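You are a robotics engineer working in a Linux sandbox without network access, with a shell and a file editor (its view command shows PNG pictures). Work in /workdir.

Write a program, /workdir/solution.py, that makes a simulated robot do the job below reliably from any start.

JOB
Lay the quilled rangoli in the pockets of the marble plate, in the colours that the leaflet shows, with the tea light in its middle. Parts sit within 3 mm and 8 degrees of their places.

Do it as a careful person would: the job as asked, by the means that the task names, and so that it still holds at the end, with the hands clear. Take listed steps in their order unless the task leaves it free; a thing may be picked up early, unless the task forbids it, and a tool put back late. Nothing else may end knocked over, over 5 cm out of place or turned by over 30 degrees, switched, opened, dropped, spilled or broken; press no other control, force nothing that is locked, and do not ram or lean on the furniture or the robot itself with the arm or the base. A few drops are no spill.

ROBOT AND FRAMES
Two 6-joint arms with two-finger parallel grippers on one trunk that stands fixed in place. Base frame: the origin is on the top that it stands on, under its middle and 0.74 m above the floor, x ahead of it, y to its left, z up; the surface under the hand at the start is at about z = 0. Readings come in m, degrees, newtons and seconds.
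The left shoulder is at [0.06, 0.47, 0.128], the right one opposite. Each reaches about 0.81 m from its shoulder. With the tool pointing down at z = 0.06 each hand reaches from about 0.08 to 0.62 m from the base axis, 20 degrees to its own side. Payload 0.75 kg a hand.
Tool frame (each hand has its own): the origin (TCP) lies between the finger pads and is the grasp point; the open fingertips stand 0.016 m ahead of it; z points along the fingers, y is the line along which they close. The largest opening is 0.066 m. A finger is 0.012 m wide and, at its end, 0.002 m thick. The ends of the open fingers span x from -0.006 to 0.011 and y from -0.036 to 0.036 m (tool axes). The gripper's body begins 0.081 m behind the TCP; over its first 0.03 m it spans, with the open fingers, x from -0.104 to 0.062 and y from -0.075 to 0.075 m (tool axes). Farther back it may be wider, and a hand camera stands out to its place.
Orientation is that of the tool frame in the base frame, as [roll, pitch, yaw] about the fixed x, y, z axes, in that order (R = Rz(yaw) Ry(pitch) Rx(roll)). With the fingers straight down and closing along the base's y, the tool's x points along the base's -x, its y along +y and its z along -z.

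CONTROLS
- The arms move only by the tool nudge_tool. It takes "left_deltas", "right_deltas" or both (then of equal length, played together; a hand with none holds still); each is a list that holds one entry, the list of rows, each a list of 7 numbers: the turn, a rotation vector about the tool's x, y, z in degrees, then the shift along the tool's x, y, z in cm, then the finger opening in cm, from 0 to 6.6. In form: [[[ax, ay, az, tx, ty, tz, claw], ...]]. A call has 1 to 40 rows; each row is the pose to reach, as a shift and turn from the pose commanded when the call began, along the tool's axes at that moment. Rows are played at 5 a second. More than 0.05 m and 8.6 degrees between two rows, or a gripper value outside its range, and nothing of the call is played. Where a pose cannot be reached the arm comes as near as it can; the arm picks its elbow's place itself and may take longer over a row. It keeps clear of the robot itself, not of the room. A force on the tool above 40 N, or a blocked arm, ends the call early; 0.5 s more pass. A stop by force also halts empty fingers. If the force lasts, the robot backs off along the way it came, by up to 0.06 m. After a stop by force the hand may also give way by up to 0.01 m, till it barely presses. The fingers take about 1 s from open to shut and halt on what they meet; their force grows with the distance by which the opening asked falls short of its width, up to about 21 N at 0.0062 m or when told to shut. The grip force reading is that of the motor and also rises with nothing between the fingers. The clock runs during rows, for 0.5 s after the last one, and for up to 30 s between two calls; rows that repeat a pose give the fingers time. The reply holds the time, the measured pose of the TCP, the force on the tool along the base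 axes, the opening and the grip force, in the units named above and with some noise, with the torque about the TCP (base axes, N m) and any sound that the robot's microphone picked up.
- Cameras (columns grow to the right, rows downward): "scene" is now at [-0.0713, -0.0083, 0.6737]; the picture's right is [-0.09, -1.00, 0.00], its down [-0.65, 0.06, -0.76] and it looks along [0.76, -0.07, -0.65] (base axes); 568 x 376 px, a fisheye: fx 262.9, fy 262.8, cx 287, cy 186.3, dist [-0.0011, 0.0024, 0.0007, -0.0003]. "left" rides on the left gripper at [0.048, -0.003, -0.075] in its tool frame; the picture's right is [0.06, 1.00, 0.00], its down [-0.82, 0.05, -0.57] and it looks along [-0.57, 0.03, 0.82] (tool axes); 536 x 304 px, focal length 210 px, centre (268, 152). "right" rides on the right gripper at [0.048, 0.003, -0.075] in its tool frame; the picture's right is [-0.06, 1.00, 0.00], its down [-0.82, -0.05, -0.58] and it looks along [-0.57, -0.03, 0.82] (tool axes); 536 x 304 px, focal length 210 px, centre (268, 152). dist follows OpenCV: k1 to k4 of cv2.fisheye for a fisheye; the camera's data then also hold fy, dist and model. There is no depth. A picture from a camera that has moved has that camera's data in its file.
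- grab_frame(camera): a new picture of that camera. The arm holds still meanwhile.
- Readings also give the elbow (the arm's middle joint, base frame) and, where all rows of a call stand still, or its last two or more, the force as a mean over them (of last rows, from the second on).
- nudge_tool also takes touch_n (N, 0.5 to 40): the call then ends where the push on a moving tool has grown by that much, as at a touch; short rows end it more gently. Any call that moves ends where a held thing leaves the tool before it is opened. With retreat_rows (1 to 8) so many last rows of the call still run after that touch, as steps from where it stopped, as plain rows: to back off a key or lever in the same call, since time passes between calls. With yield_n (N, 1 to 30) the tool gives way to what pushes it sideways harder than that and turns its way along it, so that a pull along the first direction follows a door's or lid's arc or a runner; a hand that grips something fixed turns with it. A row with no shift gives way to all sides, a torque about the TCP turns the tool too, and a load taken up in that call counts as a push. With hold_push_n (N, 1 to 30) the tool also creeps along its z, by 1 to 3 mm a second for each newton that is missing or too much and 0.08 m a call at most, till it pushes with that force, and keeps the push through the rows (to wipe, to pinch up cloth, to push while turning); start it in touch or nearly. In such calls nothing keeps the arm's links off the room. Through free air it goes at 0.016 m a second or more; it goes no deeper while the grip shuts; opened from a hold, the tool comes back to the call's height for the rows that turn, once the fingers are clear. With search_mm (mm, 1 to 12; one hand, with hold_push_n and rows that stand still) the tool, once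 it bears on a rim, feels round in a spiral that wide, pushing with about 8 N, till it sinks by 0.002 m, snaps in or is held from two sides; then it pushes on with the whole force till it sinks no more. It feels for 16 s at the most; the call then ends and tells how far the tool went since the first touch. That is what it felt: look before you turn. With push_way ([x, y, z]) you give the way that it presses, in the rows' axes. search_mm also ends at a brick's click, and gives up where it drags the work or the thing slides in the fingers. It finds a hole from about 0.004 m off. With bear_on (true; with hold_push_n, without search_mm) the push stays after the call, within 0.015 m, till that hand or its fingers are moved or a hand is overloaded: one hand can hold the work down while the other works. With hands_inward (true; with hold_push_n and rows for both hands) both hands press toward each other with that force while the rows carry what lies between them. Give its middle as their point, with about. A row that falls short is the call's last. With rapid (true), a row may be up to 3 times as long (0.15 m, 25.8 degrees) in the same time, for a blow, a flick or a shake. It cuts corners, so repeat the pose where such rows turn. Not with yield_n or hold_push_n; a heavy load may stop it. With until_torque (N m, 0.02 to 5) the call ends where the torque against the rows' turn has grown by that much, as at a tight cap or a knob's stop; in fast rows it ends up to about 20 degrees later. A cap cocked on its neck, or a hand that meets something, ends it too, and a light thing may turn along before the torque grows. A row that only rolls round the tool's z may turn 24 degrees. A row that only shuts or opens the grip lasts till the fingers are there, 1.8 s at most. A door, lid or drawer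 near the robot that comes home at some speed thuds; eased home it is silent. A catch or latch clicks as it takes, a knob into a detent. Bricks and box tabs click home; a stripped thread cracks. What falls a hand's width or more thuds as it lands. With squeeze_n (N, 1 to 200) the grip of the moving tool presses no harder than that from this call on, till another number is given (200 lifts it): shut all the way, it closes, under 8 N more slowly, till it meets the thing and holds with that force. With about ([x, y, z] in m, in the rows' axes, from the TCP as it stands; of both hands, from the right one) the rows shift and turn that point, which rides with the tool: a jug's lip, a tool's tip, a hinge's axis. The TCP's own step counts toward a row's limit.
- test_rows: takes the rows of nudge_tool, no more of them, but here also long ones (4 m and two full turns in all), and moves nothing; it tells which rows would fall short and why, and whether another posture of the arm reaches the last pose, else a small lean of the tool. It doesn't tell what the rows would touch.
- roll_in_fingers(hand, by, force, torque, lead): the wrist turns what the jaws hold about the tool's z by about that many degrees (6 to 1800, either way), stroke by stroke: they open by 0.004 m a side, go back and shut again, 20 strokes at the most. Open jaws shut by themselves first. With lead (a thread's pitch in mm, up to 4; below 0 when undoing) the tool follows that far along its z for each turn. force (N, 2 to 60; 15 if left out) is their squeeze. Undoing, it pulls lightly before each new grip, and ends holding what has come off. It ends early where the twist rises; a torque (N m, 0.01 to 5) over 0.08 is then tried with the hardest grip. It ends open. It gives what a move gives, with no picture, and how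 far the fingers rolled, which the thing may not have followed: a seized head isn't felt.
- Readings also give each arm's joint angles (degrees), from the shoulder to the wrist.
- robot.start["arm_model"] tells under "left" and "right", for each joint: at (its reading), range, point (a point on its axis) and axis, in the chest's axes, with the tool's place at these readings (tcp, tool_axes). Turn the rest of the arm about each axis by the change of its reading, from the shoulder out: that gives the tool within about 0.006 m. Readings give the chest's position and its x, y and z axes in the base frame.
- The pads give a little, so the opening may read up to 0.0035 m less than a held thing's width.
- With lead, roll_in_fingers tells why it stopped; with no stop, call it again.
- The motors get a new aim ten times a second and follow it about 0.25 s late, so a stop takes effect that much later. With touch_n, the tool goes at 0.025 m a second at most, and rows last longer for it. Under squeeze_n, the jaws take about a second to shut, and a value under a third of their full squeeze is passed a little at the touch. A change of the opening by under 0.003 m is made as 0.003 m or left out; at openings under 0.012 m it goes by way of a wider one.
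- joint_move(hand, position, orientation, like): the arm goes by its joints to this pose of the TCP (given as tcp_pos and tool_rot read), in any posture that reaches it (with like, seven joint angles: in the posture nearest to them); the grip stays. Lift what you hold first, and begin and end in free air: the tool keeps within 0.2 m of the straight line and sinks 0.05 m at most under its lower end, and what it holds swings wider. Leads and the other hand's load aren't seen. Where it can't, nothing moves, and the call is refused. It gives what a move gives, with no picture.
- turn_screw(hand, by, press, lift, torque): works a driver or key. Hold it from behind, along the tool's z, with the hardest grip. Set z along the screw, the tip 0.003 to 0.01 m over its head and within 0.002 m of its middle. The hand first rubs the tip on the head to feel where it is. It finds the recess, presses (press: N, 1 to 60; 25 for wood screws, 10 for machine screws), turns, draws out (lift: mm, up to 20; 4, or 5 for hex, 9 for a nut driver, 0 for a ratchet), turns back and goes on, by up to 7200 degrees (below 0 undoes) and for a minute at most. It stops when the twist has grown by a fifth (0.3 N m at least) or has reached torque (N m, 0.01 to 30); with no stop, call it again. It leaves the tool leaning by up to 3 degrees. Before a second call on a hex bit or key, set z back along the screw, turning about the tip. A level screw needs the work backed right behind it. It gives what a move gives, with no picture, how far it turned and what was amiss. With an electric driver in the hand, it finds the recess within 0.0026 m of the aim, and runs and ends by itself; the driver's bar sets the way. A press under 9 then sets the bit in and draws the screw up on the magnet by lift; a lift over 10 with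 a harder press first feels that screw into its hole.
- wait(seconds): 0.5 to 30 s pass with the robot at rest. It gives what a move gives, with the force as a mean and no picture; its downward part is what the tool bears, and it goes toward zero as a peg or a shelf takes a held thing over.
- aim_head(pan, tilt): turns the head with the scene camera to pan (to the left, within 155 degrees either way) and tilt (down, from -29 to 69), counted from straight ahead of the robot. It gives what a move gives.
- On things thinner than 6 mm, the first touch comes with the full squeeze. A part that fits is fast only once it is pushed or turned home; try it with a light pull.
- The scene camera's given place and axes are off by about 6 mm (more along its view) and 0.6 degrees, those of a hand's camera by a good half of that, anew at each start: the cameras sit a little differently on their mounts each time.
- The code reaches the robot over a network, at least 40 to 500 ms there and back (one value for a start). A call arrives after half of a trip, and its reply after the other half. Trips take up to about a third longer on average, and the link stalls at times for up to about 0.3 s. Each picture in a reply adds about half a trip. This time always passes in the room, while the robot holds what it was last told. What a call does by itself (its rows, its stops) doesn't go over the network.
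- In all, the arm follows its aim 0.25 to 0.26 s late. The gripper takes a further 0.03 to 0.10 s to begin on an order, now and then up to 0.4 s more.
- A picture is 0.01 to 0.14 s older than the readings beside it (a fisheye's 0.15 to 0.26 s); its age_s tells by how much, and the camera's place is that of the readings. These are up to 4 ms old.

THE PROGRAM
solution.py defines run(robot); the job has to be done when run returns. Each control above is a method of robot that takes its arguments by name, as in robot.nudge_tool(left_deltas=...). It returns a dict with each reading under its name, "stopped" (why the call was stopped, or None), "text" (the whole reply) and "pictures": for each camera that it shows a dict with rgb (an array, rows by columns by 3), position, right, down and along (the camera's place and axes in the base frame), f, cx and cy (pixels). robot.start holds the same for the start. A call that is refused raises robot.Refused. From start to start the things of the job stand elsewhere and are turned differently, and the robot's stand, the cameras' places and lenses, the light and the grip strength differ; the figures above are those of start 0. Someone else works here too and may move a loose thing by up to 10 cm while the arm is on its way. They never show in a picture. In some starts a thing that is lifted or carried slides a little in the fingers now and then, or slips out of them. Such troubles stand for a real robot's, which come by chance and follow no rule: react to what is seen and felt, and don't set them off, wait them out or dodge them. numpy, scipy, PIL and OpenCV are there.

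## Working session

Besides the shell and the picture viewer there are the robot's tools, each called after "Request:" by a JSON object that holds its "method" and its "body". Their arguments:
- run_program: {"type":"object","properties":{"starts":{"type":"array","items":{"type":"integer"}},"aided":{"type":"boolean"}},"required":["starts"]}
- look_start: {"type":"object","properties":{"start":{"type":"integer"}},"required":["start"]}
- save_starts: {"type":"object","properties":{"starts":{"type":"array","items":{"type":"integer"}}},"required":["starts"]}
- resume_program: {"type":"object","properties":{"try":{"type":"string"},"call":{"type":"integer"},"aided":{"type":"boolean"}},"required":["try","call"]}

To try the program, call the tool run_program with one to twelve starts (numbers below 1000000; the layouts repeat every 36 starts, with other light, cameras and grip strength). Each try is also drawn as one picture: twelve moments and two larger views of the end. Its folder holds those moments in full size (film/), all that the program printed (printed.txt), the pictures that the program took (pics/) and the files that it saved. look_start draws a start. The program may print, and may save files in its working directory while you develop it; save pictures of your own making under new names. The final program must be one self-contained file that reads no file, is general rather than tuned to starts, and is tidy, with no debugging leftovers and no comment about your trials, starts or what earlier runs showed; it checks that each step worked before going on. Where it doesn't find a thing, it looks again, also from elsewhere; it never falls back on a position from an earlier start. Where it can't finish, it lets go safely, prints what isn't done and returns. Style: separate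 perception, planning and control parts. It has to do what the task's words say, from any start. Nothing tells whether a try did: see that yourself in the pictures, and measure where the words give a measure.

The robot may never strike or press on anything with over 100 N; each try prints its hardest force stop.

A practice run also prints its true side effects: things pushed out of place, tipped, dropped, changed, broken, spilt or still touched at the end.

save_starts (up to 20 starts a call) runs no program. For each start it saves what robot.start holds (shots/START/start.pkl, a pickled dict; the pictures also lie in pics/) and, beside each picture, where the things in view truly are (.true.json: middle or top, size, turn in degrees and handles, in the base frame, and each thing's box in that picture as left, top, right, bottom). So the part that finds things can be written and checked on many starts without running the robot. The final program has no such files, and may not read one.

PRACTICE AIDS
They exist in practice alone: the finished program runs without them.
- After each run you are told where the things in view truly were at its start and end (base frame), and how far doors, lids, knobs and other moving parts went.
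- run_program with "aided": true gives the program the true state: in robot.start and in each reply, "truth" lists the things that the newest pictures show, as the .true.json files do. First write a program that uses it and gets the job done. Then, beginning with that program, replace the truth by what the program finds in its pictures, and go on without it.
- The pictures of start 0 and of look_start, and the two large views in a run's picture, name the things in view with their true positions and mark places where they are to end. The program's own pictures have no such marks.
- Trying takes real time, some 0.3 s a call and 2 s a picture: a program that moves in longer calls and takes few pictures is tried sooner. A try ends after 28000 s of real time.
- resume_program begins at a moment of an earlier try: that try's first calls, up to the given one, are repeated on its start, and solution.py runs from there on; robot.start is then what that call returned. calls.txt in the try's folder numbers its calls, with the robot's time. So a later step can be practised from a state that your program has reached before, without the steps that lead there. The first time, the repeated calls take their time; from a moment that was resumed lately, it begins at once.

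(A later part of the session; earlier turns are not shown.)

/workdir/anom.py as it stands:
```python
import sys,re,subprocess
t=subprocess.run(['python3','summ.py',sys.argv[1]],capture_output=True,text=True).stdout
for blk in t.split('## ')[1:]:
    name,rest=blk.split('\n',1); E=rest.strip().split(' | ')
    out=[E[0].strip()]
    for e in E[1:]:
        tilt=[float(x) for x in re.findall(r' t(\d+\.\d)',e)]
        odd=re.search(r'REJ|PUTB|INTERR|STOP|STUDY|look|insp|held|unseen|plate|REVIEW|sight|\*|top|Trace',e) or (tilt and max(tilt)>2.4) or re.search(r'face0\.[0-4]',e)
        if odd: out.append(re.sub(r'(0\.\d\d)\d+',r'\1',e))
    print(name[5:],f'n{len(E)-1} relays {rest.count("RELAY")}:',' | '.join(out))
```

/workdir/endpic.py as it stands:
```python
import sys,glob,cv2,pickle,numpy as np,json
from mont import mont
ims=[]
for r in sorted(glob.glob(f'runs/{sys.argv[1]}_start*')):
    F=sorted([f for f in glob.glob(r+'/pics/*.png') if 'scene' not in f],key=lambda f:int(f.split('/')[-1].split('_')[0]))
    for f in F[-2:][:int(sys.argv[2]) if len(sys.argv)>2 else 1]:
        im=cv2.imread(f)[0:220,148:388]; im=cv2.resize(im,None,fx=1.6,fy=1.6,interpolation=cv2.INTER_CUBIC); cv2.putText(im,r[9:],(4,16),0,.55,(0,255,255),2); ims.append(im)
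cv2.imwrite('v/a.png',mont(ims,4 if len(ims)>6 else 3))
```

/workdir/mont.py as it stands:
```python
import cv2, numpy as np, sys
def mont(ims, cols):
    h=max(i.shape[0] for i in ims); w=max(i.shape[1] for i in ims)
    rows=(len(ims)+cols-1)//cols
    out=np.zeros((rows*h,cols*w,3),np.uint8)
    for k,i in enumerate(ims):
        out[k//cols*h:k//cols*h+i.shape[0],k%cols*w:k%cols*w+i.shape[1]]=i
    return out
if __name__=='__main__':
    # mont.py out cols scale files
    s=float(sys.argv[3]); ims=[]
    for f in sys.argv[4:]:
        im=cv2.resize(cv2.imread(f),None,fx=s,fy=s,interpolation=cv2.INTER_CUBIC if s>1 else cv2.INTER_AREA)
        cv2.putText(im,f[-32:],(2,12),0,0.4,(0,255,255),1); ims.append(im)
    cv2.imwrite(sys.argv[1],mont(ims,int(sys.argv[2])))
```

Request:
{"method": "run_program", "body": {"starts": [93,95,102,104,75,82,83,85,87,88,89,94]}}

```text
start 93: the program ran to its end; ended at 948 s after 553 calls; force stops 0; side effects: none; picture: runs/032_start93/film.png
truly, at the start (base frame, m): marble rangoli plate middle [0.318, -0.044, 0.007], turned -93.0 degrees; large quilled petal middle [0.395, 0.234, 0.012], turned -176.0 degrees; large quilled leaf middle [0.274, 0.311, 0.012], turned 90.0 degrees; large quilled coil middle [0.339, 0.278, 0.012], turned -96.0 degrees; large quilled petal middle [0.274, 0.159, 0.012], turned -93.0 degrees; large quilled leaf middle [0.446, 0.235, 0.012], turned -93.0 degrees; large quilled coil middle [0.338, 0.165, 0.012], turned 96.0 degrees; large quilled petal middle [0.281, 0.386, 0.008], turned -127.0 degrees; large quilled leaf middle [0.446, 0.311, 0.012], turned 83.0 degrees; large quilled coil middle [0.298, 0.247, 0.012], turned 73.0 degrees; large quilled petal middle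 [0.331, -0.269, 0.012], turned 101.0 degrees; large quilled leaf middle [0.274, -0.345, 0.012], turned -80.0 degrees; large quilled coil middle [0.331, -0.421, 0.012], turned -90.0 degrees; large quilled petal middle [0.274, -0.269, 0.012], turned 95.0 degrees; large quilled leaf middle [0.331, -0.345, 0.012], turned -88.0 degrees; large quilled coil middle [0.274, -0.421, 0.012], turned -96.0 degrees
truly, at the end (base frame, m): marble rangoli plate middle [0.318, -0.044, 0.007], turned -93.0 degrees; large quilled petal middle [0.292, 0.009, 0.017], turned 117.0 degrees; large quilled leaf middle [0.324, 0.046, 0.017], turned 86.0 degrees; large quilled coil middle [0.274, 0.046, 0.017], turned -129.0 degrees; large quilled petal middle [0.351, 0.005, 0.017], turned 56.0 degrees; large quilled leaf middle [0.244, 0.005, 0.017], turned -34.0 degrees; large quilled coil middle [0.374, 0.04, 0.017], turned 58.0 degrees; large quilled petal middle [0.377, -0.048, 0.017], turned -2.0 degrees; large quilled leaf middle [0.399, -0.004, 0.017], turned 26.0 degrees; large quilled coil middle [0.419, -0.05, 0.017], turned -104.0 degrees; large quilled petal middle [0.345, -0.096, 0.017], turned -64.0 degrees; large quilled leaf middle [0.238, -0.084, 0.017], turned -154.0 degrees; large quilled coil middle [0.217, -0.038, 0.017], turned -67.0 degrees; large quilled petal middle [0.286, -0.093, 0.017], turned -123.0 degrees; large quilled leaf middle [0.393, -0.094, 0.017], turned 145.0 degrees; large quilled coil middle [0.263, -0.128, 0.017], turned -39.0 degrees
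The rangoli is laid.
cpu 100 calls 553 views 113 MB 222

start 95: the program ran to its end; ended at 956 s after 536 calls; force stops 0; side effects: none; picture: runs/032_start95/film.png
truly, at the start (base frame, m): marble rangoli plate middle [0.264, 0.044, 0.007], turned -172.0 degrees; large quilled petal middle [0.233, 0.521, 0.008], turned 103.0 degrees; large quilled leaf middle [0.257, 0.352, 0.012], turned 48.0 degrees; large quilled coil middle [0.345, 0.514, 0.008], turned -30.0 degrees; large quilled petal middle [0.224, 0.259, 0.012], turned -93.0 degrees; large quilled leaf middle [0.396, 0.335, 0.012], turned -93.0 degrees; large quilled coil middle [0.32, 0.326, 0.012], turned -72.0 degrees; large quilled petal middle [0.318, 0.373, 0.012], turned 21.0 degrees; large quilled leaf middle [0.396, 0.411, 0.012], turned 83.0 degrees; large quilled coil middle [0.281, 0.259, 0.012], turned -92.0 degrees; large quilled petal middle [0.281, -0.169, 0.012], turned 101.0 degrees; large quilled leaf middle [0.224, -0.245, 0.012], turned -80.0 degrees; large quilled coil middle [0.281, -0.321, 0.012], turned -90.0 degrees; large quilled petal middle [0.224, -0.169, 0.012], turned 95.0 degrees; large quilled leaf middle [0.281, -0.245, 0.012], turned -88.0 degrees; large quilled coil middle [0.224, -0.321, 0.012], turned -96.0 degrees
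truly, at the end (base frame, m): marble rangoli plate middle [0.264, 0.044, 0.007], turned -172.0 degrees; large quilled petal middle [0.21, 0.066, 0.017], turned 159.0 degrees; large quilled leaf middle [0.354, 0.057, 0.017], turned 9.0 degrees; large quilled coil middle [0.171, 0.081, 0.017], turned -76.0 degrees; large quilled petal middle [0.256, 0.103, 0.017], turned 98.0 degrees; large quilled leaf middle [0.209, 0.115, 0.017], turned -51.0 degrees; large quilled coil middle [0.25, 0.144, 0.017], turned -101.0 degrees; large quilled petal middle [0.31, 0.081, 0.017], turned 39.0 degrees; large quilled leaf middle [0.298, 0.128, 0.017], turned -112.0 degrees; large quilled coil middle [0.344, 0.107, 0.017], turned -178.0 degrees; large quilled petal middle [0.219, 0.007, 0.017], turned -142.0 degrees; large quilled leaf middle [0.231, -0.039, 0.017], turned -112.0 degrees; large quilled coil middle [0.185, -0.018, 0.017], turned -55.0 degrees; large quilled petal middle [0.273, -0.014, 0.017], turned -82.0 degrees; large quilled leaf middle [0.175, 0.031, 0.017], turned -172.0 degrees; large quilled coil middle [0.279, -0.056, 0.017], turned -52.0 degrees
The rangoli is laid.
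cpu 98 calls 536 views 111 MB 226

start 102: the program ran to its end; ended at 1273 s after 594 calls; force stops 0; side effects: none; picture: runs/032_start102/film.png
truly, at the start (base frame, m): marble rangoli plate middle [0.358, 0.038, 0.007], turned -87.0 degrees; large quilled petal middle [0.215, 0.439, 0.008], turned -79.0 degrees; large quilled leaf middle [0.311, 0.327, 0.012], turned 164.0 degrees; large quilled coil middle [0.401, 0.333, 0.012], turned -14.0 degrees; large quilled petal middle [0.288, 0.245, 0.012], turned -93.0 degrees; large quilled leaf middle [0.46, 0.321, 0.012], turned -93.0 degrees; large quilled coil middle [0.335, 0.486, 0.008], turned 20.0 degrees; large quilled petal middle [0.216, 0.317, 0.008], turned 86.0 degrees; large quilled leaf middle [0.46, 0.397, 0.012], turned 83.0 degrees; large quilled coil middle [0.341, 0.38, 0.012], turned 162.0 degrees; large quilled petal middle [0.331, -0.169, 0.012], turned 101.0 degrees; large quilled leaf middle [0.274, -0.245, 0.012], turned -80.0 degrees; large quilled coil middle [0.331, -0.321, 0.012], turned -90.0 degrees; large quilled petal middle [0.274, -0.169, 0.012], turned 95.0 degrees; large quilled leaf middle [0.331, -0.245, 0.012], turned -88.0 degrees; large quilled coil middle [0.274, -0.321, 0.012], turned -96.0 degrees
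truly, at the end (base frame, m): marble rangoli plate middle [0.358, 0.038, 0.007], turned -87.0 degrees; large quilled petal middle [0.416, 0.04, 0.017], turned 3.0 degrees; large quilled leaf middle [0.278, 0.079, 0.017], turned 153.0 degrees; large quilled coil middle [0.459, 0.043, 0.017], turned -7.0 degrees; large quilled petal middle [0.385, 0.09, 0.017], turned 63.0 degrees; large quilled leaf middle [0.438, -0.003, 0.017], turned -26.0 degrees; large quilled coil middle [0.405, 0.128, 0.017], turned -72.0 degrees; large quilled petal middle [0.327, 0.087, 0.017], turned 124.0 degrees; large quilled leaf middle [0.354, 0.129, 0.017], turned 93.0 degrees; large quilled coil middle [0.303, 0.123, 0.017], turned 133.0 degrees; large quilled petal middle [0.3, 0.036, 0.017], turned -177.0 degrees; large quilled leaf middle [0.434, 0.086, 0.017], turned 33.0 degrees; large quilled coil middle [0.257, 0.033, 0.017], turned -93.0 degrees; large quilled petal middle [0.331, -0.014, 0.017], turned -118.0 degrees; large quilled leaf middle [0.283, -0.011, 0.017], turned -148.0 degrees; large quilled coil middle [0.312, -0.052, 0.017], turned -64.0 degrees
The rangoli is laid.
cpu 120 calls 594 views 121 MB 235

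start 104: the program ran to its end; ended at 1277 s after 614 calls; force stops 0; side effects: none; picture: runs/032_start104/film.png
truly, at the start (base frame, m): marble rangoli plate middle [0.286, -0.11, 0.007], turned -89.0 degrees; large quilled petal middle [0.32, 0.225, 0.012], turned -124.0 degrees; large quilled leaf middle [0.313, 0.356, 0.008], turned 4.0 degrees; large quilled coil middle [0.257, 0.343, 0.008], turned -170.0 degrees; large quilled petal middle [0.24, 0.105, 0.012], turned -93.0 degrees; large quilled leaf middle [0.412, 0.182, 0.012], turned -92.0 degrees; large quilled coil middle [0.296, 0.283, 0.012], turned -32.0 degrees; large quilled petal middle [0.307, 0.13, 0.012], turned -29.0 degrees; large quilled leaf middle [0.412, 0.258, 0.012], turned 83.0 degrees; large quilled coil middle [0.182, 0.317, 0.008], turned -47.0 degrees; large quilled petal middle [0.281, -0.319, 0.012], turned 101.0 degrees; large quilled leaf middle [0.224, -0.395, 0.012], turned -80.0 degrees; large quilled coil middle [0.281, -0.471, 0.012], turned -90.0 degrees; large quilled petal middle [0.224, -0.319, 0.012], turned 95.0 degrees; large quilled leaf middle [0.281, -0.395, 0.012], turned -88.0 degrees; large quilled coil middle [0.224, -0.471, 0.012], turned -96.0 degrees
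truly, at the end (base frame, m): marble rangoli plate middle [0.286, -0.11, 0.007], turned -89.0 degrees; large quilled petal middle [0.257, -0.061, 0.017], turned 121.0 degrees; large quilled leaf middle [0.208, -0.066, 0.017], turned -29.0 degrees; large quilled coil middle [0.234, -0.023, 0.017], turned 163.0 degrees; large quilled petal middle [0.228, -0.112, 0.017], turned -179.0 degrees; large quilled leaf middle [0.285, -0.02, 0.017], turned -89.0 degrees; large quilled coil middle [0.336, -0.022, 0.017], turned -95.0 degrees; large quilled petal middle [0.257, -0.161, 0.017], turned -119.0 degrees; large quilled leaf middle [0.365, -0.153, 0.017], turned -28.0 degrees; large quilled coil middle [0.388, -0.109, 0.017], turned 141.0 degrees; large quilled petal middle [0.316, -0.161, 0.017], turned -59.0 degrees; large quilled leaf middle [0.287, -0.201, 0.017], turned -89.0 degrees; large quilled coil middle [0.338, -0.198, 0.017], turned 6.0 degrees; large quilled petal middle [0.345, -0.109, 0.017], turned 0.0 degrees; large quilled leaf middle [0.363, -0.065, 0.017], turned -150.0 degrees; large quilled coil middle [0.237, -0.198, 0.017], turned -36.0 degrees
The rangoli is laid.
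cpu 117 calls 614 views 123 MB 237

start 75: the program ran to its end; ended at 1194 s after 685 calls; force stops 0; side effects: none; picture: runs/032_start75/film.png
truly, at the start (base frame, m): marble rangoli plate middle [0.357, 0.051, 0.007], turned -94.0 degrees; large quilled petal middle [0.359, 0.344, 0.012], turned 38.0 degrees; large quilled leaf middle [0.256, 0.366, 0.012], turned -100.0 degrees; large quilled coil middle [0.389, 0.259, 0.012], turned 84.0 degrees; large quilled petal middle [0.274, 0.259, 0.012], turned -93.0 degrees; large quilled leaf middle [0.446, 0.335, 0.012], turned -93.0 degrees; large quilled coil middle [0.286, 0.485, 0.008], turned -58.0 degrees; large quilled petal middle [0.389, 0.492, 0.008], turned -98.0 degrees; large quilled leaf middle [0.446, 0.411, 0.012], turned 83.0 degrees; large quilled coil middle [0.216, 0.437, 0.008], turned 5.0 degrees; large quilled petal middle [0.331, -0.169, 0.012], turned 101.0 degrees; large quilled leaf middle [0.274, -0.245, 0.012], turned -80.0 degrees; large quilled coil middle [0.331, -0.321, 0.012], turned -90.0 degrees; large quilled petal middle [0.274, -0.169, 0.012], turned 95.0 degrees; large quilled leaf middle [0.331, -0.245, 0.012], turned -88.0 degrees; large quilled coil middle [0.274, -0.321, 0.012], turned -96.0 degrees
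truly, at the end (base frame, m): marble rangoli plate middle [0.357, 0.051, 0.007], turned -94.0 degrees; large quilled petal middle [0.415, 0.046, 0.017], turned -4.0 degrees; large quilled leaf middle [0.437, 0.09, 0.017], turned -154.0 degrees; large quilled coil middle [0.313, 0.141, 0.017], turned 50.0 degrees; large quilled petal middle [0.39, 0.099, 0.017], turned 56.0 degrees; large quilled leaf middle [0.282, 0.102, 0.017], turned -32.0 degrees; large quilled coil middle [0.414, 0.134, 0.017], turned 111.0 degrees; large quilled petal middle [0.331, 0.104, 0.017], turned 116.0 degrees; large quilled leaf middle [0.363, 0.141, 0.017], turned -94.0 degrees; large quilled coil middle [0.458, 0.044, 0.017], turned -179.0 degrees; large quilled petal middle [0.298, 0.055, 0.017], turned 175.0 degrees; large quilled leaf middle [0.351, -0.039, 0.017], turned -94.0 degrees; large quilled coil middle [0.401, -0.04, 0.017], turned -29.0 degrees; large quilled petal middle [0.324, 0.002, 0.017], turned -125.0 degrees; large quilled leaf middle [0.275, 0.012, 0.017], turned -155.0 degrees; large quilled coil middle [0.3, -0.032, 0.017], turned -70.0 degrees
The rangoli is laid.
cpu 121 calls 685 views 136 MB 249

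start 82: the program ran to its end; ended at 1131 s after 600 calls; force stops 0; side effects: none; picture: runs/032_start82/film.png
truly, at the start (base frame, m): marble rangoli plate middle [0.281, 0.0, 0.007], turned -175.0 degrees; large quilled petal middle [0.359, 0.386, 0.012], turned -136.0 degrees; large quilled leaf middle [0.348, 0.454, 0.008], turned -1.0 degrees; large quilled coil middle [0.31, 0.377, 0.012], turned 176.0 degrees; large quilled petal middle [0.274, 0.209, 0.012], turned -93.0 degrees; large quilled leaf middle [0.446, 0.285, 0.012], turned -93.0 degrees; large quilled coil middle [0.282, 0.449, 0.008], turned 88.0 degrees; large quilled petal middle [0.275, 0.306, 0.012], turned 138.0 degrees; large quilled leaf middle [0.446, 0.361, 0.012], turned 83.0 degrees; large quilled coil middle [0.395, 0.257, 0.012], turned -152.0 degrees; large quilled petal middle [0.331, -0.219, 0.012], turned 101.0 degrees; large quilled leaf middle [0.274, -0.295, 0.012], turned -80.0 degrees; large quilled coil middle [0.331, -0.371, 0.012], turned -90.0 degrees; large quilled petal middle [0.274, -0.219, 0.012], turned 95.0 degrees; large quilled leaf middle [0.331, -0.295, 0.012], turned -88.0 degrees; large quilled coil middle [0.274, -0.371, 0.012], turned -96.0 degrees
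truly, at the end (base frame, m): marble rangoli plate middle [0.281, 0.0, 0.007], turned -175.0 degrees; large quilled petal middle [0.328, 0.034, 0.017], turned 36.0 degrees; large quilled leaf middle [0.37, 0.009, 0.017], turned 6.0 degrees; large quilled coil middle [0.363, 0.058, 0.017], turned -143.0 degrees; large quilled petal middle [0.275, 0.059, 0.017], turned 95.0 degrees; large quilled leaf middle [0.229, 0.072, 0.017], turned -53.0 degrees; large quilled coil middle [0.272, 0.1, 0.017], turned 28.0 degrees; large quilled petal middle [0.228, 0.025, 0.017], turned 156.0 degrees; large quilled leaf middle [0.318, 0.081, 0.017], turned 66.0 degrees; large quilled coil middle [0.19, 0.042, 0.017], turned -171.0 degrees; large quilled petal middle [0.233, -0.035, 0.017], turned -145.0 degrees; large quilled leaf middle [0.191, -0.009, 0.017], turned -174.0 degrees; large quilled coil middle [0.199, -0.059, 0.017], turned -61.0 degrees; large quilled petal middle [0.287, -0.058, 0.017], turned -85.0 degrees; large quilled leaf middle [0.243, -0.083, 0.017], turned -115.0 degrees; large quilled coil middle [0.291, -0.1, 0.017], turned -57.0 degrees
The rangoli is laid.
cpu 106 calls 600 views 121 MB 231

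start 83: the program ran to its end; ended at 1120 s after 604 calls; force stops 0; side effects: none; picture: runs/032_start83/film.png
truly, at the start (base frame, m): marble rangoli plate middle [0.237, -0.005, 0.007], turned -96.0 degrees; large quilled petal middle [0.289, 0.381, 0.012], turned -67.0 degrees; large quilled leaf middle [0.219, 0.475, 0.008], turned 150.0 degrees; large quilled coil middle [0.303, 0.207, 0.012], turned 67.0 degrees; large quilled petal middle [0.224, 0.209, 0.012], turned -93.0 degrees; large quilled leaf middle [0.396, 0.285, 0.012], turned -93.0 degrees; large quilled coil middle [0.306, 0.447, 0.008], turned 80.0 degrees; large quilled petal middle [0.284, 0.286, 0.012], turned -115.0 degrees; large quilled leaf middle [0.396, 0.361, 0.012], turned 83.0 degrees; large quilled coil middle [0.338, 0.263, 0.012], turned 15.0 degrees; large quilled petal middle [0.281, -0.219, 0.012], turned 101.0 degrees; large quilled leaf middle [0.224, -0.295, 0.012], turned -80.0 degrees; large quilled coil middle [0.281, -0.371, 0.012], turned -90.0 degrees; large quilled petal middle [0.224, -0.219, 0.012], turned 95.0 degrees; large quilled leaf middle [0.281, -0.295, 0.012], turned -88.0 degrees; large quilled coil middle [0.224, -0.371, 0.012], turned -96.0 degrees
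truly, at the end (base frame, m): marble rangoli plate middle [0.237, -0.005, 0.007], turned -96.0 degrees; large quilled petal middle [0.203, -0.052, 0.017], turned -126.0 degrees; large quilled leaf middle [0.165, 0.047, 0.017], turned 145.0 degrees; large quilled coil middle [0.195, 0.088, 0.017], turned 61.0 degrees; large quilled petal middle [0.271, 0.043, 0.017], turned 55.0 degrees; large quilled leaf middle [0.247, 0.085, 0.017], turned -94.0 degrees; large quilled coil middle [0.296, 0.077, 0.017], turned -20.0 degrees; large quilled petal middle [0.213, 0.049, 0.017], turned 114.0 degrees; large quilled leaf middle [0.319, 0.031, 0.017], turned -156.0 degrees; large quilled coil middle [0.337, -0.016, 0.017], turned 13.0 degrees; large quilled petal middle [0.179, 0.001, 0.017], turned 174.0 degrees; large quilled leaf middle [0.228, -0.095, 0.017], turned -96.0 degrees; large quilled coil middle [0.278, -0.097, 0.017], turned -31.0 degrees; large quilled petal middle [0.295, -0.011, 0.017], turned -5.0 degrees; large quilled leaf middle [0.155, -0.042, 0.017], turned -156.0 degrees; large quilled coil middle [0.178, -0.087, 0.017], turned -48.0 degrees
The rangoli is laid.
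cpu 103 calls 604 views 123 MB 233

start 85: the program ran to its end; ended at 1158 s after 617 calls; force stops 0; side effects: none; picture: runs/032_start85/film.png
truly, at the start (base frame, m): marble rangoli plate middle [0.329, 0.046, 0.007], turned -83.0 degrees; large quilled petal middle [0.357, 0.327, 0.012], turned 95.0 degrees; large quilled leaf middle [0.311, 0.428, 0.012], turned 24.0 degrees; large quilled coil middle [0.294, 0.477, 0.008], turned 8.0 degrees; large quilled petal middle [0.274, 0.259, 0.012], turned -93.0 degrees; large quilled leaf middle [0.446, 0.335, 0.012], turned -93.0 degrees; large quilled coil middle [0.389, 0.411, 0.012], turned -103.0 degrees; large quilled petal middle [0.264, 0.346, 0.012], turned 117.0 degrees; large quilled leaf middle [0.446, 0.411, 0.012], turned 83.0 degrees; large quilled coil middle [0.331, 0.259, 0.012], turned -92.0 degrees; large quilled petal middle [0.331, -0.169, 0.012], turned 101.0 degrees; large quilled leaf middle [0.274, -0.245, 0.012], turned -80.0 degrees; large quilled coil middle [0.331, -0.321, 0.012], turned -90.0 degrees; large quilled petal middle [0.274, -0.169, 0.012], turned 95.0 degrees; large quilled leaf middle [0.331, -0.245, 0.012], turned -88.0 degrees; large quilled coil middle [0.274, -0.321, 0.012], turned -96.0 degrees
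truly, at the end (base frame, m): marble rangoli plate middle [0.329, 0.046, 0.007], turned -83.0 degrees; large quilled petal middle [0.294, 0.093, 0.017], turned 127.0 degrees; large quilled leaf middle [0.411, 0.01, 0.017], turned -23.0 degrees; large quilled coil middle [0.269, 0.127, 0.017], turned -45.0 degrees; large quilled petal middle [0.353, 0.099, 0.017], turned 66.0 degrees; large quilled leaf middle [0.247, 0.082, 0.017], turned -23.0 degrees; large quilled coil middle [0.37, 0.138, 0.017], turned 171.0 degrees; large quilled petal middle [0.387, 0.052, 0.017], turned 7.0 degrees; large quilled leaf middle [0.319, 0.135, 0.017], turned -84.0 degrees; large quilled coil middle [0.429, 0.058, 0.017], turned -79.0 degrees; large quilled petal middle [0.364, -0.001, 0.017], turned -54.0 degrees; large quilled leaf middle [0.339, -0.045, 0.017], turned -83.0 degrees; large quilled coil middle [0.228, 0.034, 0.017], turned -88.0 degrees; large quilled petal middle [0.306, -0.008, 0.017], turned -114.0 degrees; large quilled leaf middle [0.401, 0.099, 0.017], turned -143.0 degrees; large quilled coil middle [0.289, -0.047, 0.017], turned -59.0 degrees
The rangoli is laid.
cpu 105 calls 617 views 130 MB 244

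start 87: the program ran to its end; ended at 1207 s after 595 calls; force stops 0; side effects: none; picture: runs/032_start87/film.png
truly, at the start (base frame, m): marble rangoli plate middle [0.347, -0.054, 0.007], turned -178.0 degrees; large quilled petal middle [0.249, 0.307, 0.012], turned -67.0 degrees; large quilled leaf middle [0.328, 0.323, 0.012], turned 34.0 degrees; large quilled coil middle [0.395, 0.245, 0.012], turned -161.0 degrees; large quilled petal middle [0.274, 0.159, 0.012], turned -93.0 degrees; large quilled leaf middle [0.446, 0.235, 0.012], turned -93.0 degrees; large quilled coil middle [0.393, 0.199, 0.012], turned 136.0 degrees; large quilled petal middle [0.363, 0.403, 0.008], turned -11.0 degrees; large quilled leaf middle [0.446, 0.311, 0.012], turned 83.0 degrees; large quilled coil middle [0.234, 0.403, 0.008], turned -72.0 degrees; large quilled petal middle [0.331, -0.269, 0.012], turned 101.0 degrees; large quilled leaf middle [0.274, -0.345, 0.012], turned -80.0 degrees; large quilled coil middle [0.331, -0.421, 0.012], turned -90.0 degrees; large quilled petal middle [0.274, -0.269, 0.012], turned 95.0 degrees; large quilled leaf middle [0.331, -0.345, 0.012], turned -88.0 degrees; large quilled coil middle [0.274, -0.421, 0.012], turned -96.0 degrees
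truly, at the end (base frame, m): marble rangoli plate middle [0.347, -0.054, 0.007], turned -178.0 degrees; large quilled petal middle [0.396, -0.023, 0.017], turned 33.0 degrees; large quilled leaf middle [0.257, -0.058, 0.017], turned -176.0 degrees; large quilled coil middle [0.257, -0.007, 0.017], turned 176.0 degrees; large quilled petal middle [0.344, 0.005, 0.017], turned 92.0 degrees; large quilled leaf middle [0.388, 0.026, 0.017], turned -118.0 degrees; large quilled coil middle [0.343, 0.047, 0.017], turned 104.0 degrees; large quilled petal middle [0.294, -0.027, 0.017], turned 152.0 degrees; large quilled leaf middle [0.299, 0.022, 0.017], turned 123.0 degrees; large quilled coil middle [0.432, 0.0, 0.017], turned 144.0 degrees; large quilled petal middle [0.297, -0.085, 0.017], turned -148.0 degrees; large quilled leaf middle [0.437, -0.051, 0.017], turned 1.0 degrees; large quilled coil middle [0.261, -0.108, 0.017], turned -33.0 degrees; large quilled petal middle [0.349, -0.113, 0.017], turned -88.0 degrees; large quilled leaf middle [0.305, -0.133, 0.017], turned -119.0 degrees; large quilled coil middle [0.351, -0.155, 0.017], turned -29.0 degrees
The rangoli is laid.
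cpu 123 calls 595 views 126 MB 238

start 88: the program ran to its end; ended at 941 s after 555 calls; force stops 0; side effects: none; picture: runs/032_start88/film.png
truly, at the start (base frame, m): marble rangoli plate middle [0.336, 0.111, 0.007], turned -89.0 degrees; large quilled petal middle [0.222, 0.558, 0.008], turned 121.0 degrees; large quilled leaf middle [0.271, 0.427, 0.012], turned -101.0 degrees; large quilled coil middle [0.321, 0.311, 0.012], turned -34.0 degrees; large quilled petal middle [0.274, 0.309, 0.012], turned -93.0 degrees; large quilled leaf middle [0.446, 0.385, 0.012], turned -93.0 degrees; large quilled coil middle [0.327, 0.359, 0.012], turned -24.0 degrees; large quilled petal middle [0.33, 0.476, 0.012], turned 125.0 degrees; large quilled leaf middle [0.446, 0.461, 0.012], turned 83.0 degrees; large quilled coil middle [0.349, 0.404, 0.012], turned 149.0 degrees; large quilled petal middle [0.316, -0.127, 0.012], turned 113.0 degrees; large quilled leaf middle [0.276, -0.213, 0.012], turned -68.0 degrees; large quilled coil middle [0.347, -0.275, 0.012], turned -78.0 degrees; large quilled petal middle [0.26, -0.139, 0.012], turned 107.0 degrees; large quilled leaf middle [0.332, -0.201, 0.012], turned -76.0 degrees; large quilled coil middle [0.292, -0.287, 0.012], turned -84.0 degrees
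truly, at the end (base frame, m): marble rangoli plate middle [0.336, 0.111, 0.007], turned -90.0 degrees; large quilled petal middle [0.307, 0.162, 0.017], turned 120.0 degrees; large quilled leaf middle [0.336, 0.202, 0.017], turned -89.0 degrees; large quilled coil middle [0.437, 0.112, 0.017], turned -30.0 degrees; large quilled petal middle [0.365, 0.162, 0.017], turned 61.0 degrees; large quilled leaf middle [0.257, 0.156, 0.017], turned -29.0 degrees; large quilled coil middle [0.386, 0.2, 0.017], turned -89.0 degrees; large quilled petal middle [0.395, 0.111, 0.017], turned 0.0 degrees; large quilled leaf middle [0.413, 0.158, 0.017], turned 30.0 degrees; large quilled coil middle [0.284, 0.199, 0.017], turned 89.0 degrees; large quilled petal middle [0.277, 0.111, 0.017], turned -179.0 degrees; large quilled leaf middle [0.258, 0.065, 0.017], turned -149.0 degrees; large quilled coil middle [0.235, 0.111, 0.017], turned -84.0 degrees; large quilled petal middle [0.307, 0.061, 0.017], turned -120.0 degrees; large quilled leaf middle [0.414, 0.068, 0.017], turned -29.0 degrees; large quilled coil middle [0.286, 0.023, 0.017], turned -55.0 degrees
The rangoli is laid.
cpu 92 calls 555 views 111 MB 223

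start 89: the program ran to its end; ended at 1115 s after 629 calls; force stops 0; side effects: none; picture: runs/032_start89/film.png
truly, at the start (base frame, m): marble rangoli plate middle [0.32, 0.099, 0.007], turned -89.0 degrees; large quilled petal middle [0.221, 0.49, 0.012], turned 7.0 degrees; large quilled leaf middle [0.338, 0.364, 0.012], turned 113.0 degrees; large quilled coil middle [0.339, 0.309, 0.012], turned 84.0 degrees; large quilled petal middle [0.224, 0.309, 0.012], turned -93.0 degrees; large quilled leaf middle [0.396, 0.385, 0.012], turned -93.0 degrees; large quilled coil middle [0.336, 0.563, 0.008], turned 74.0 degrees; large quilled petal middle [0.256, 0.379, 0.012], turned 178.0 degrees; large quilled leaf middle [0.396, 0.461, 0.012], turned 83.0 degrees; large quilled coil middle [0.192, 0.574, 0.008], turned -51.0 degrees; large quilled petal middle [0.281, -0.119, 0.012], turned 101.0 degrees; large quilled leaf middle [0.224, -0.195, 0.012], turned -80.0 degrees; large quilled coil middle [0.281, -0.271, 0.012], turned -90.0 degrees; large quilled petal middle [0.224, -0.119, 0.012], turned 95.0 degrees; large quilled leaf middle [0.281, -0.195, 0.012], turned -88.0 degrees; large quilled coil middle [0.224, -0.271, 0.012], turned -96.0 degrees
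truly, at the end (base frame, m): marble rangoli plate middle [0.32, 0.099, 0.007], turned -89.0 degrees; large quilled petal middle [0.291, 0.048, 0.017], turned -121.0 degrees; large quilled leaf middle [0.242, 0.143, 0.017], turned 150.0 degrees; large quilled coil middle [0.269, 0.186, 0.017], turned 55.0 degrees; large quilled petal middle [0.348, 0.149, 0.017], turned 61.0 degrees; large quilled leaf middle [0.318, 0.19, 0.017], turned -89.0 degrees; large quilled coil middle [0.369, 0.186, 0.017], turned -49.0 degrees; large quilled petal middle [0.378, 0.1, 0.017], turned 1.0 degrees; large quilled leaf middle [0.397, 0.145, 0.017], turned -150.0 degrees; large quilled coil middle [0.421, 0.1, 0.017], turned 99.0 degrees; large quilled petal middle [0.261, 0.098, 0.017], turned -180.0 degrees; large quilled leaf middle [0.32, 0.008, 0.017], turned -89.0 degrees; large quilled coil middle [0.371, 0.012, 0.017], turned -25.0 degrees; large quilled petal middle [0.29, 0.15, 0.017], turned 120.0 degrees; large quilled leaf middle [0.242, 0.053, 0.017], turned -150.0 degrees; large quilled coil middle [0.27, 0.01, 0.017], turned -96.0 degrees
The rangoli is laid.
cpu 114 calls 629 views 124 MB 239

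start 94: the program ran to its end; ended at 958 s after 569 calls; force stops 0; side effects: none; picture: runs/032_start94/film.png
truly, at the start (base frame, m): marble rangoli plate middle [0.369, 0.036, 0.007], turned 5.0 degrees; large quilled petal middle [0.327, 0.379, 0.012], turned 12.0 degrees; large quilled leaf middle [0.238, 0.524, 0.008], turned -148.0 degrees; large quilled coil middle [0.389, 0.346, 0.012], turned -69.0 degrees; large quilled petal middle [0.274, 0.259, 0.012], turned -93.0 degrees; large quilled leaf middle [0.446, 0.335, 0.012], turned -93.0 degrees; large quilled coil middle [0.316, 0.428, 0.012], turned -93.0 degrees; large quilled petal middle [0.382, 0.28, 0.012], turned 98.0 degrees; large quilled leaf middle [0.446, 0.411, 0.012], turned 83.0 degrees; large quilled coil middle [0.257, 0.342, 0.012], turned 109.0 degrees; large quilled petal middle [0.331, -0.169, 0.012], turned 101.0 degrees; large quilled leaf middle [0.274, -0.245, 0.012], turned -80.0 degrees; large quilled coil middle [0.331, -0.321, 0.012], turned -90.0 degrees; large quilled petal middle [0.274, -0.169, 0.012], turned 95.0 degrees; large quilled leaf middle [0.331, -0.245, 0.012], turned -88.0 degrees; large quilled coil middle [0.274, -0.321, 0.012], turned -96.0 degrees
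truly, at the end (base frame, m): marble rangoli plate middle [0.369, 0.036, 0.007], turned 5.0 degrees; large quilled petal middle [0.417, 0.07, 0.017], turned 36.0 degrees; large quilled leaf middle [0.458, 0.045, 0.017], turned 6.0 degrees; large quilled coil middle [0.452, 0.095, 0.017], turned -159.0 degrees; large quilled petal middle [0.422, 0.012, 0.017], turned -24.0 degrees; large quilled leaf middle [0.317, 0.11, 0.017], turned -54.0 degrees; large quilled coil middle [0.36, 0.136, 0.017], turned -154.0 degrees; large quilled petal middle [0.316, 0.06, 0.017], turned 156.0 degrees; large quilled leaf middle [0.407, 0.119, 0.017], turned -115.0 degrees; large quilled coil middle [0.277, 0.079, 0.017], turned 89.0 degrees; large quilled petal middle [0.321, 0.003, 0.017], turned -145.0 degrees; large quilled leaf middle [0.28, 0.028, 0.017], turned -176.0 degrees; large quilled petal middle [0.374, -0.022, 0.017], turned -84.0 degrees; large quilled leaf middle [0.331, -0.046, 0.017], turned -115.0 degrees; large quilled coil middle [0.378, -0.064, 0.017], turned -56.0 degrees; large quilled petal middle [0.364, 0.094, 0.017], turned 96.0 degrees
The rangoli is laid.
cpu 96 calls 569 views 112 MB 226
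```

```bash
cd /workdir && python3 anom.py 032 2>&1 | tail -80 && python3 endpic.py 032
```

```text
032_start102 n25 relays 1: ov0.84 calib 0.46 ov0.84 | v44 ora>4l c1 g26 p3o-1 t2.5 | v85 blu>14l c0 g22 p3o-0 face0.44 t3.0 | v89 blu>13l c2 L-15 g22 p0 face0.46 t3.1 | v107 yel>18r c1 L-8* STUDY yellow coil [ 515.76 -239.45 -0.98] 4.91 106.45 | v114 tea>19r c2 L-15 g37 p3o1 t0.9 REVIEW min 0.8 nan 1 argmin 7
032_start104 n26 relays 3: ov0.84 calib 0.95 ov0.84 | v26 hol>0r c2 L-15 insp(0.83,0.74) insp(0.92,0.71) g55 p1 t0.5 | v49 ora>6r c1 g25 held(-0.4,-0.3,-0.1,-0,0,4) p0 t0.4 | v55 ora>5r c3 L-15* STUDY orange petal [239.75 97.56 1.25] 4.49 -92.76 | v85 gre>12r c1 L8 g18 p3o3o2o2o2 plate(77,0.79,-0.03,-0.23) t0.1 | v116 tea>19r c0 g37 p1o1 t1.7 REVIEW min 0.8 nan 1 argmin 16
032_start75 n29 relays 1: ov0.86 calib 0.31 ov0.86 | v33 pin>1l c1 L-8 insp(-0.04,0.00) | v35 pin>3l c1* STUDY pink petal look look look | v41 pin>3l c1* STUDY pink petal [325.22 412.57 3.43] 1.02 38.51 | v44 pin>1l c1 L-8 g25 face0.40 face0.37 p4o3o3o2o2 face0.30 face0.40 t8.8 REJECTED g25 | v53 pin>3r c1 g25 face0.50 held(-7.0,0.5,-1.6,1,21,2) PUTBACK | v96 gre>12l c3 L-15 g18 held(-1.5,0.1,0.1,-0,0,-0) p1o2o2 t5.4 REJECTED g18 | v129 tea>19r c2 L-15 g37 p3o1 t0.8 REVIEW min 0.7 nan 3 argmin 13
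032_start82 n24 relays 0: ov0.86 calib 0.26 ov0.86 | v29 pin>2l c0 insp(-0.01,0.00) | v31 pin>2l c0* STUDY pink petal look | v35 pin>2l c0* STUDY pink petal [331.26 312.24 4.8 ] 3.32 -134.31 | v50 ora>4l c1 g26 p2o1 t5.4 REJECTED g26 | v94 blu>13l c0 g22 p4o4o2 face0.46 t1.7 | v110 yel>18r c0 g22 plate(29,1.00,-0.42,-0.02) p-0 t0.5 | v114 tea>19r c0 g37 p5o1 t0.7 REVIEW min 0.9 nan 2 argmin 4
032_start83 n26 relays 0: ov0.90 calib 0.22 ov0.90 | v63 gre>7l c1 g18 held(0.6,0.0,-3.0,-0,-0,-2) p1 t0.4 | v100 yel>16l c0 g22 p4o2o1 t12.4 REJECTED g22 | v116 tea>19r c0 g37 p3o0 t2.1 REVIEW min 0.9 nan 0 argmin 4
032_start85 n28 relays 0: ov0.84 calib 0.32 ov0.84 | v25 hol>0r c2 L-8 insp(-0.25,0.00) | v26 hol>0r c2 L-8* STUDY holder look | v30 hol>0r c2 L-8* STUDY holder [ 453.7 -257.8 6.53] 2.14 4.29 | v37 pin>2l c0 room11 room12 g26 p1 t5.8 REJECTED g26 | v90 blu>14l c0 insp(0.71,0.89) room-4 insp(0.70,0.80) room-4 DRAW left 8.01 0.00 0.00 room2 room1 g22 | v123 tea>19r c2 L-8 g37 p1o0 t1.2 REVIEW min 0.8 nan 1 argmin 0
032_start87 n27 relays 2: ov0.86 calib 0.29 ov0.86 | v33 pin>3l c11 L-27 insp(0.57,1.00) room3 | v55 ora>5r c1 g25 face0.43 held(3.6,0.1,-1.2,1,-12,1) PUTBACK | v62 gre>8l c0 insp(0.01,0.00) | v64 gre>8l c0* STUDY green leaf look | v68 gre>8l c0* STUDY green leaf [352.15 228.27 4.5 ] 0.81 40.78 | v103 blu>15r c0 g22 p1 face0.42 t3.8 | v119 tea>19r c0 g37 p7o1 t1.1 REVIEW min 0.8 nan 1 argmin 5
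032_start88 n21 relays 1: ov0.86 calib 0.40 ov0.86 | v25 hol>0r c6 L-21 insp(0.89,0.73) g55 p0 t0.6 | v29 pin>1l c1 g25 held(-0.2,-0.3,-0.2,-0,0,-6) p3o3o0 t0.4 | v88 blu>15r c0 g22 p0 face0.40 t0.6 | v96 yel>18r c3 L-15 g22 p2o1 face0.51 t3.9 | v100 yel>17r c5 L-15 g22 p1o1 t2.6 | v104 tea>19r c6 L-21 g37 p6o2o2 t0.4 REVIEW min 0.9 nan 0 argmin 4
032_start89 n25 relays 2: ov0.74 calib 0.44 ov0.74 | v42 pin>3l c1 g25 face0.40 face0.34 p5o4o3o3o3o4 face0.40 face0.30 p4o2o2o3o3o3 face0.27 face0.41 t9.3 REJECTED g27 | v80 gre>10r c1 L-8 g18 held(-3.0,-0.0,-0.1,-0,0,-1) p4o4o4o3o1 t0.2 | v117 tea>19r c5 L-21 g37 p4o2 t0.7 REVIEW min 0.9 nan 0 argmin 4
032_start93 n22 relays 0: ov0.85 calib 0.31 ov0.85 | v106 tea>19r c0 g37 p3o-0 t1.1 REVIEW min 0.8 nan 1 argmin 16
032_start94 n21 relays 0: ov0.86 calib 0.35 ov0.86 | v33 pin>1l c1 g25 held(-0.1,-0.2,-0.1,-0,0,5) p0 t0.6 | v49 ora>4r c11 L-27 insp(0.62,0.96) g25 p-0 t0.4 | v65 gre>10r c0 g18 p1o1 t5.4 REJECTED g18 | v105 tea>19r c2 L-15 g37 p5o1 t0.9 REVIEW min 0.8 nan 3 argmin 7
032_start95 n21 relays 1: ov0.86 calib 0.39 ov0.86 | v40 pin>2l c0 g25 held(0.1,-0.0,-0.1,0,-0,6) p0 t0.5 | v104 tea>19r c1 L-8 g37 p2o0 t2.6 REVIEW min 0.8 nan 2 argmin 12
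```

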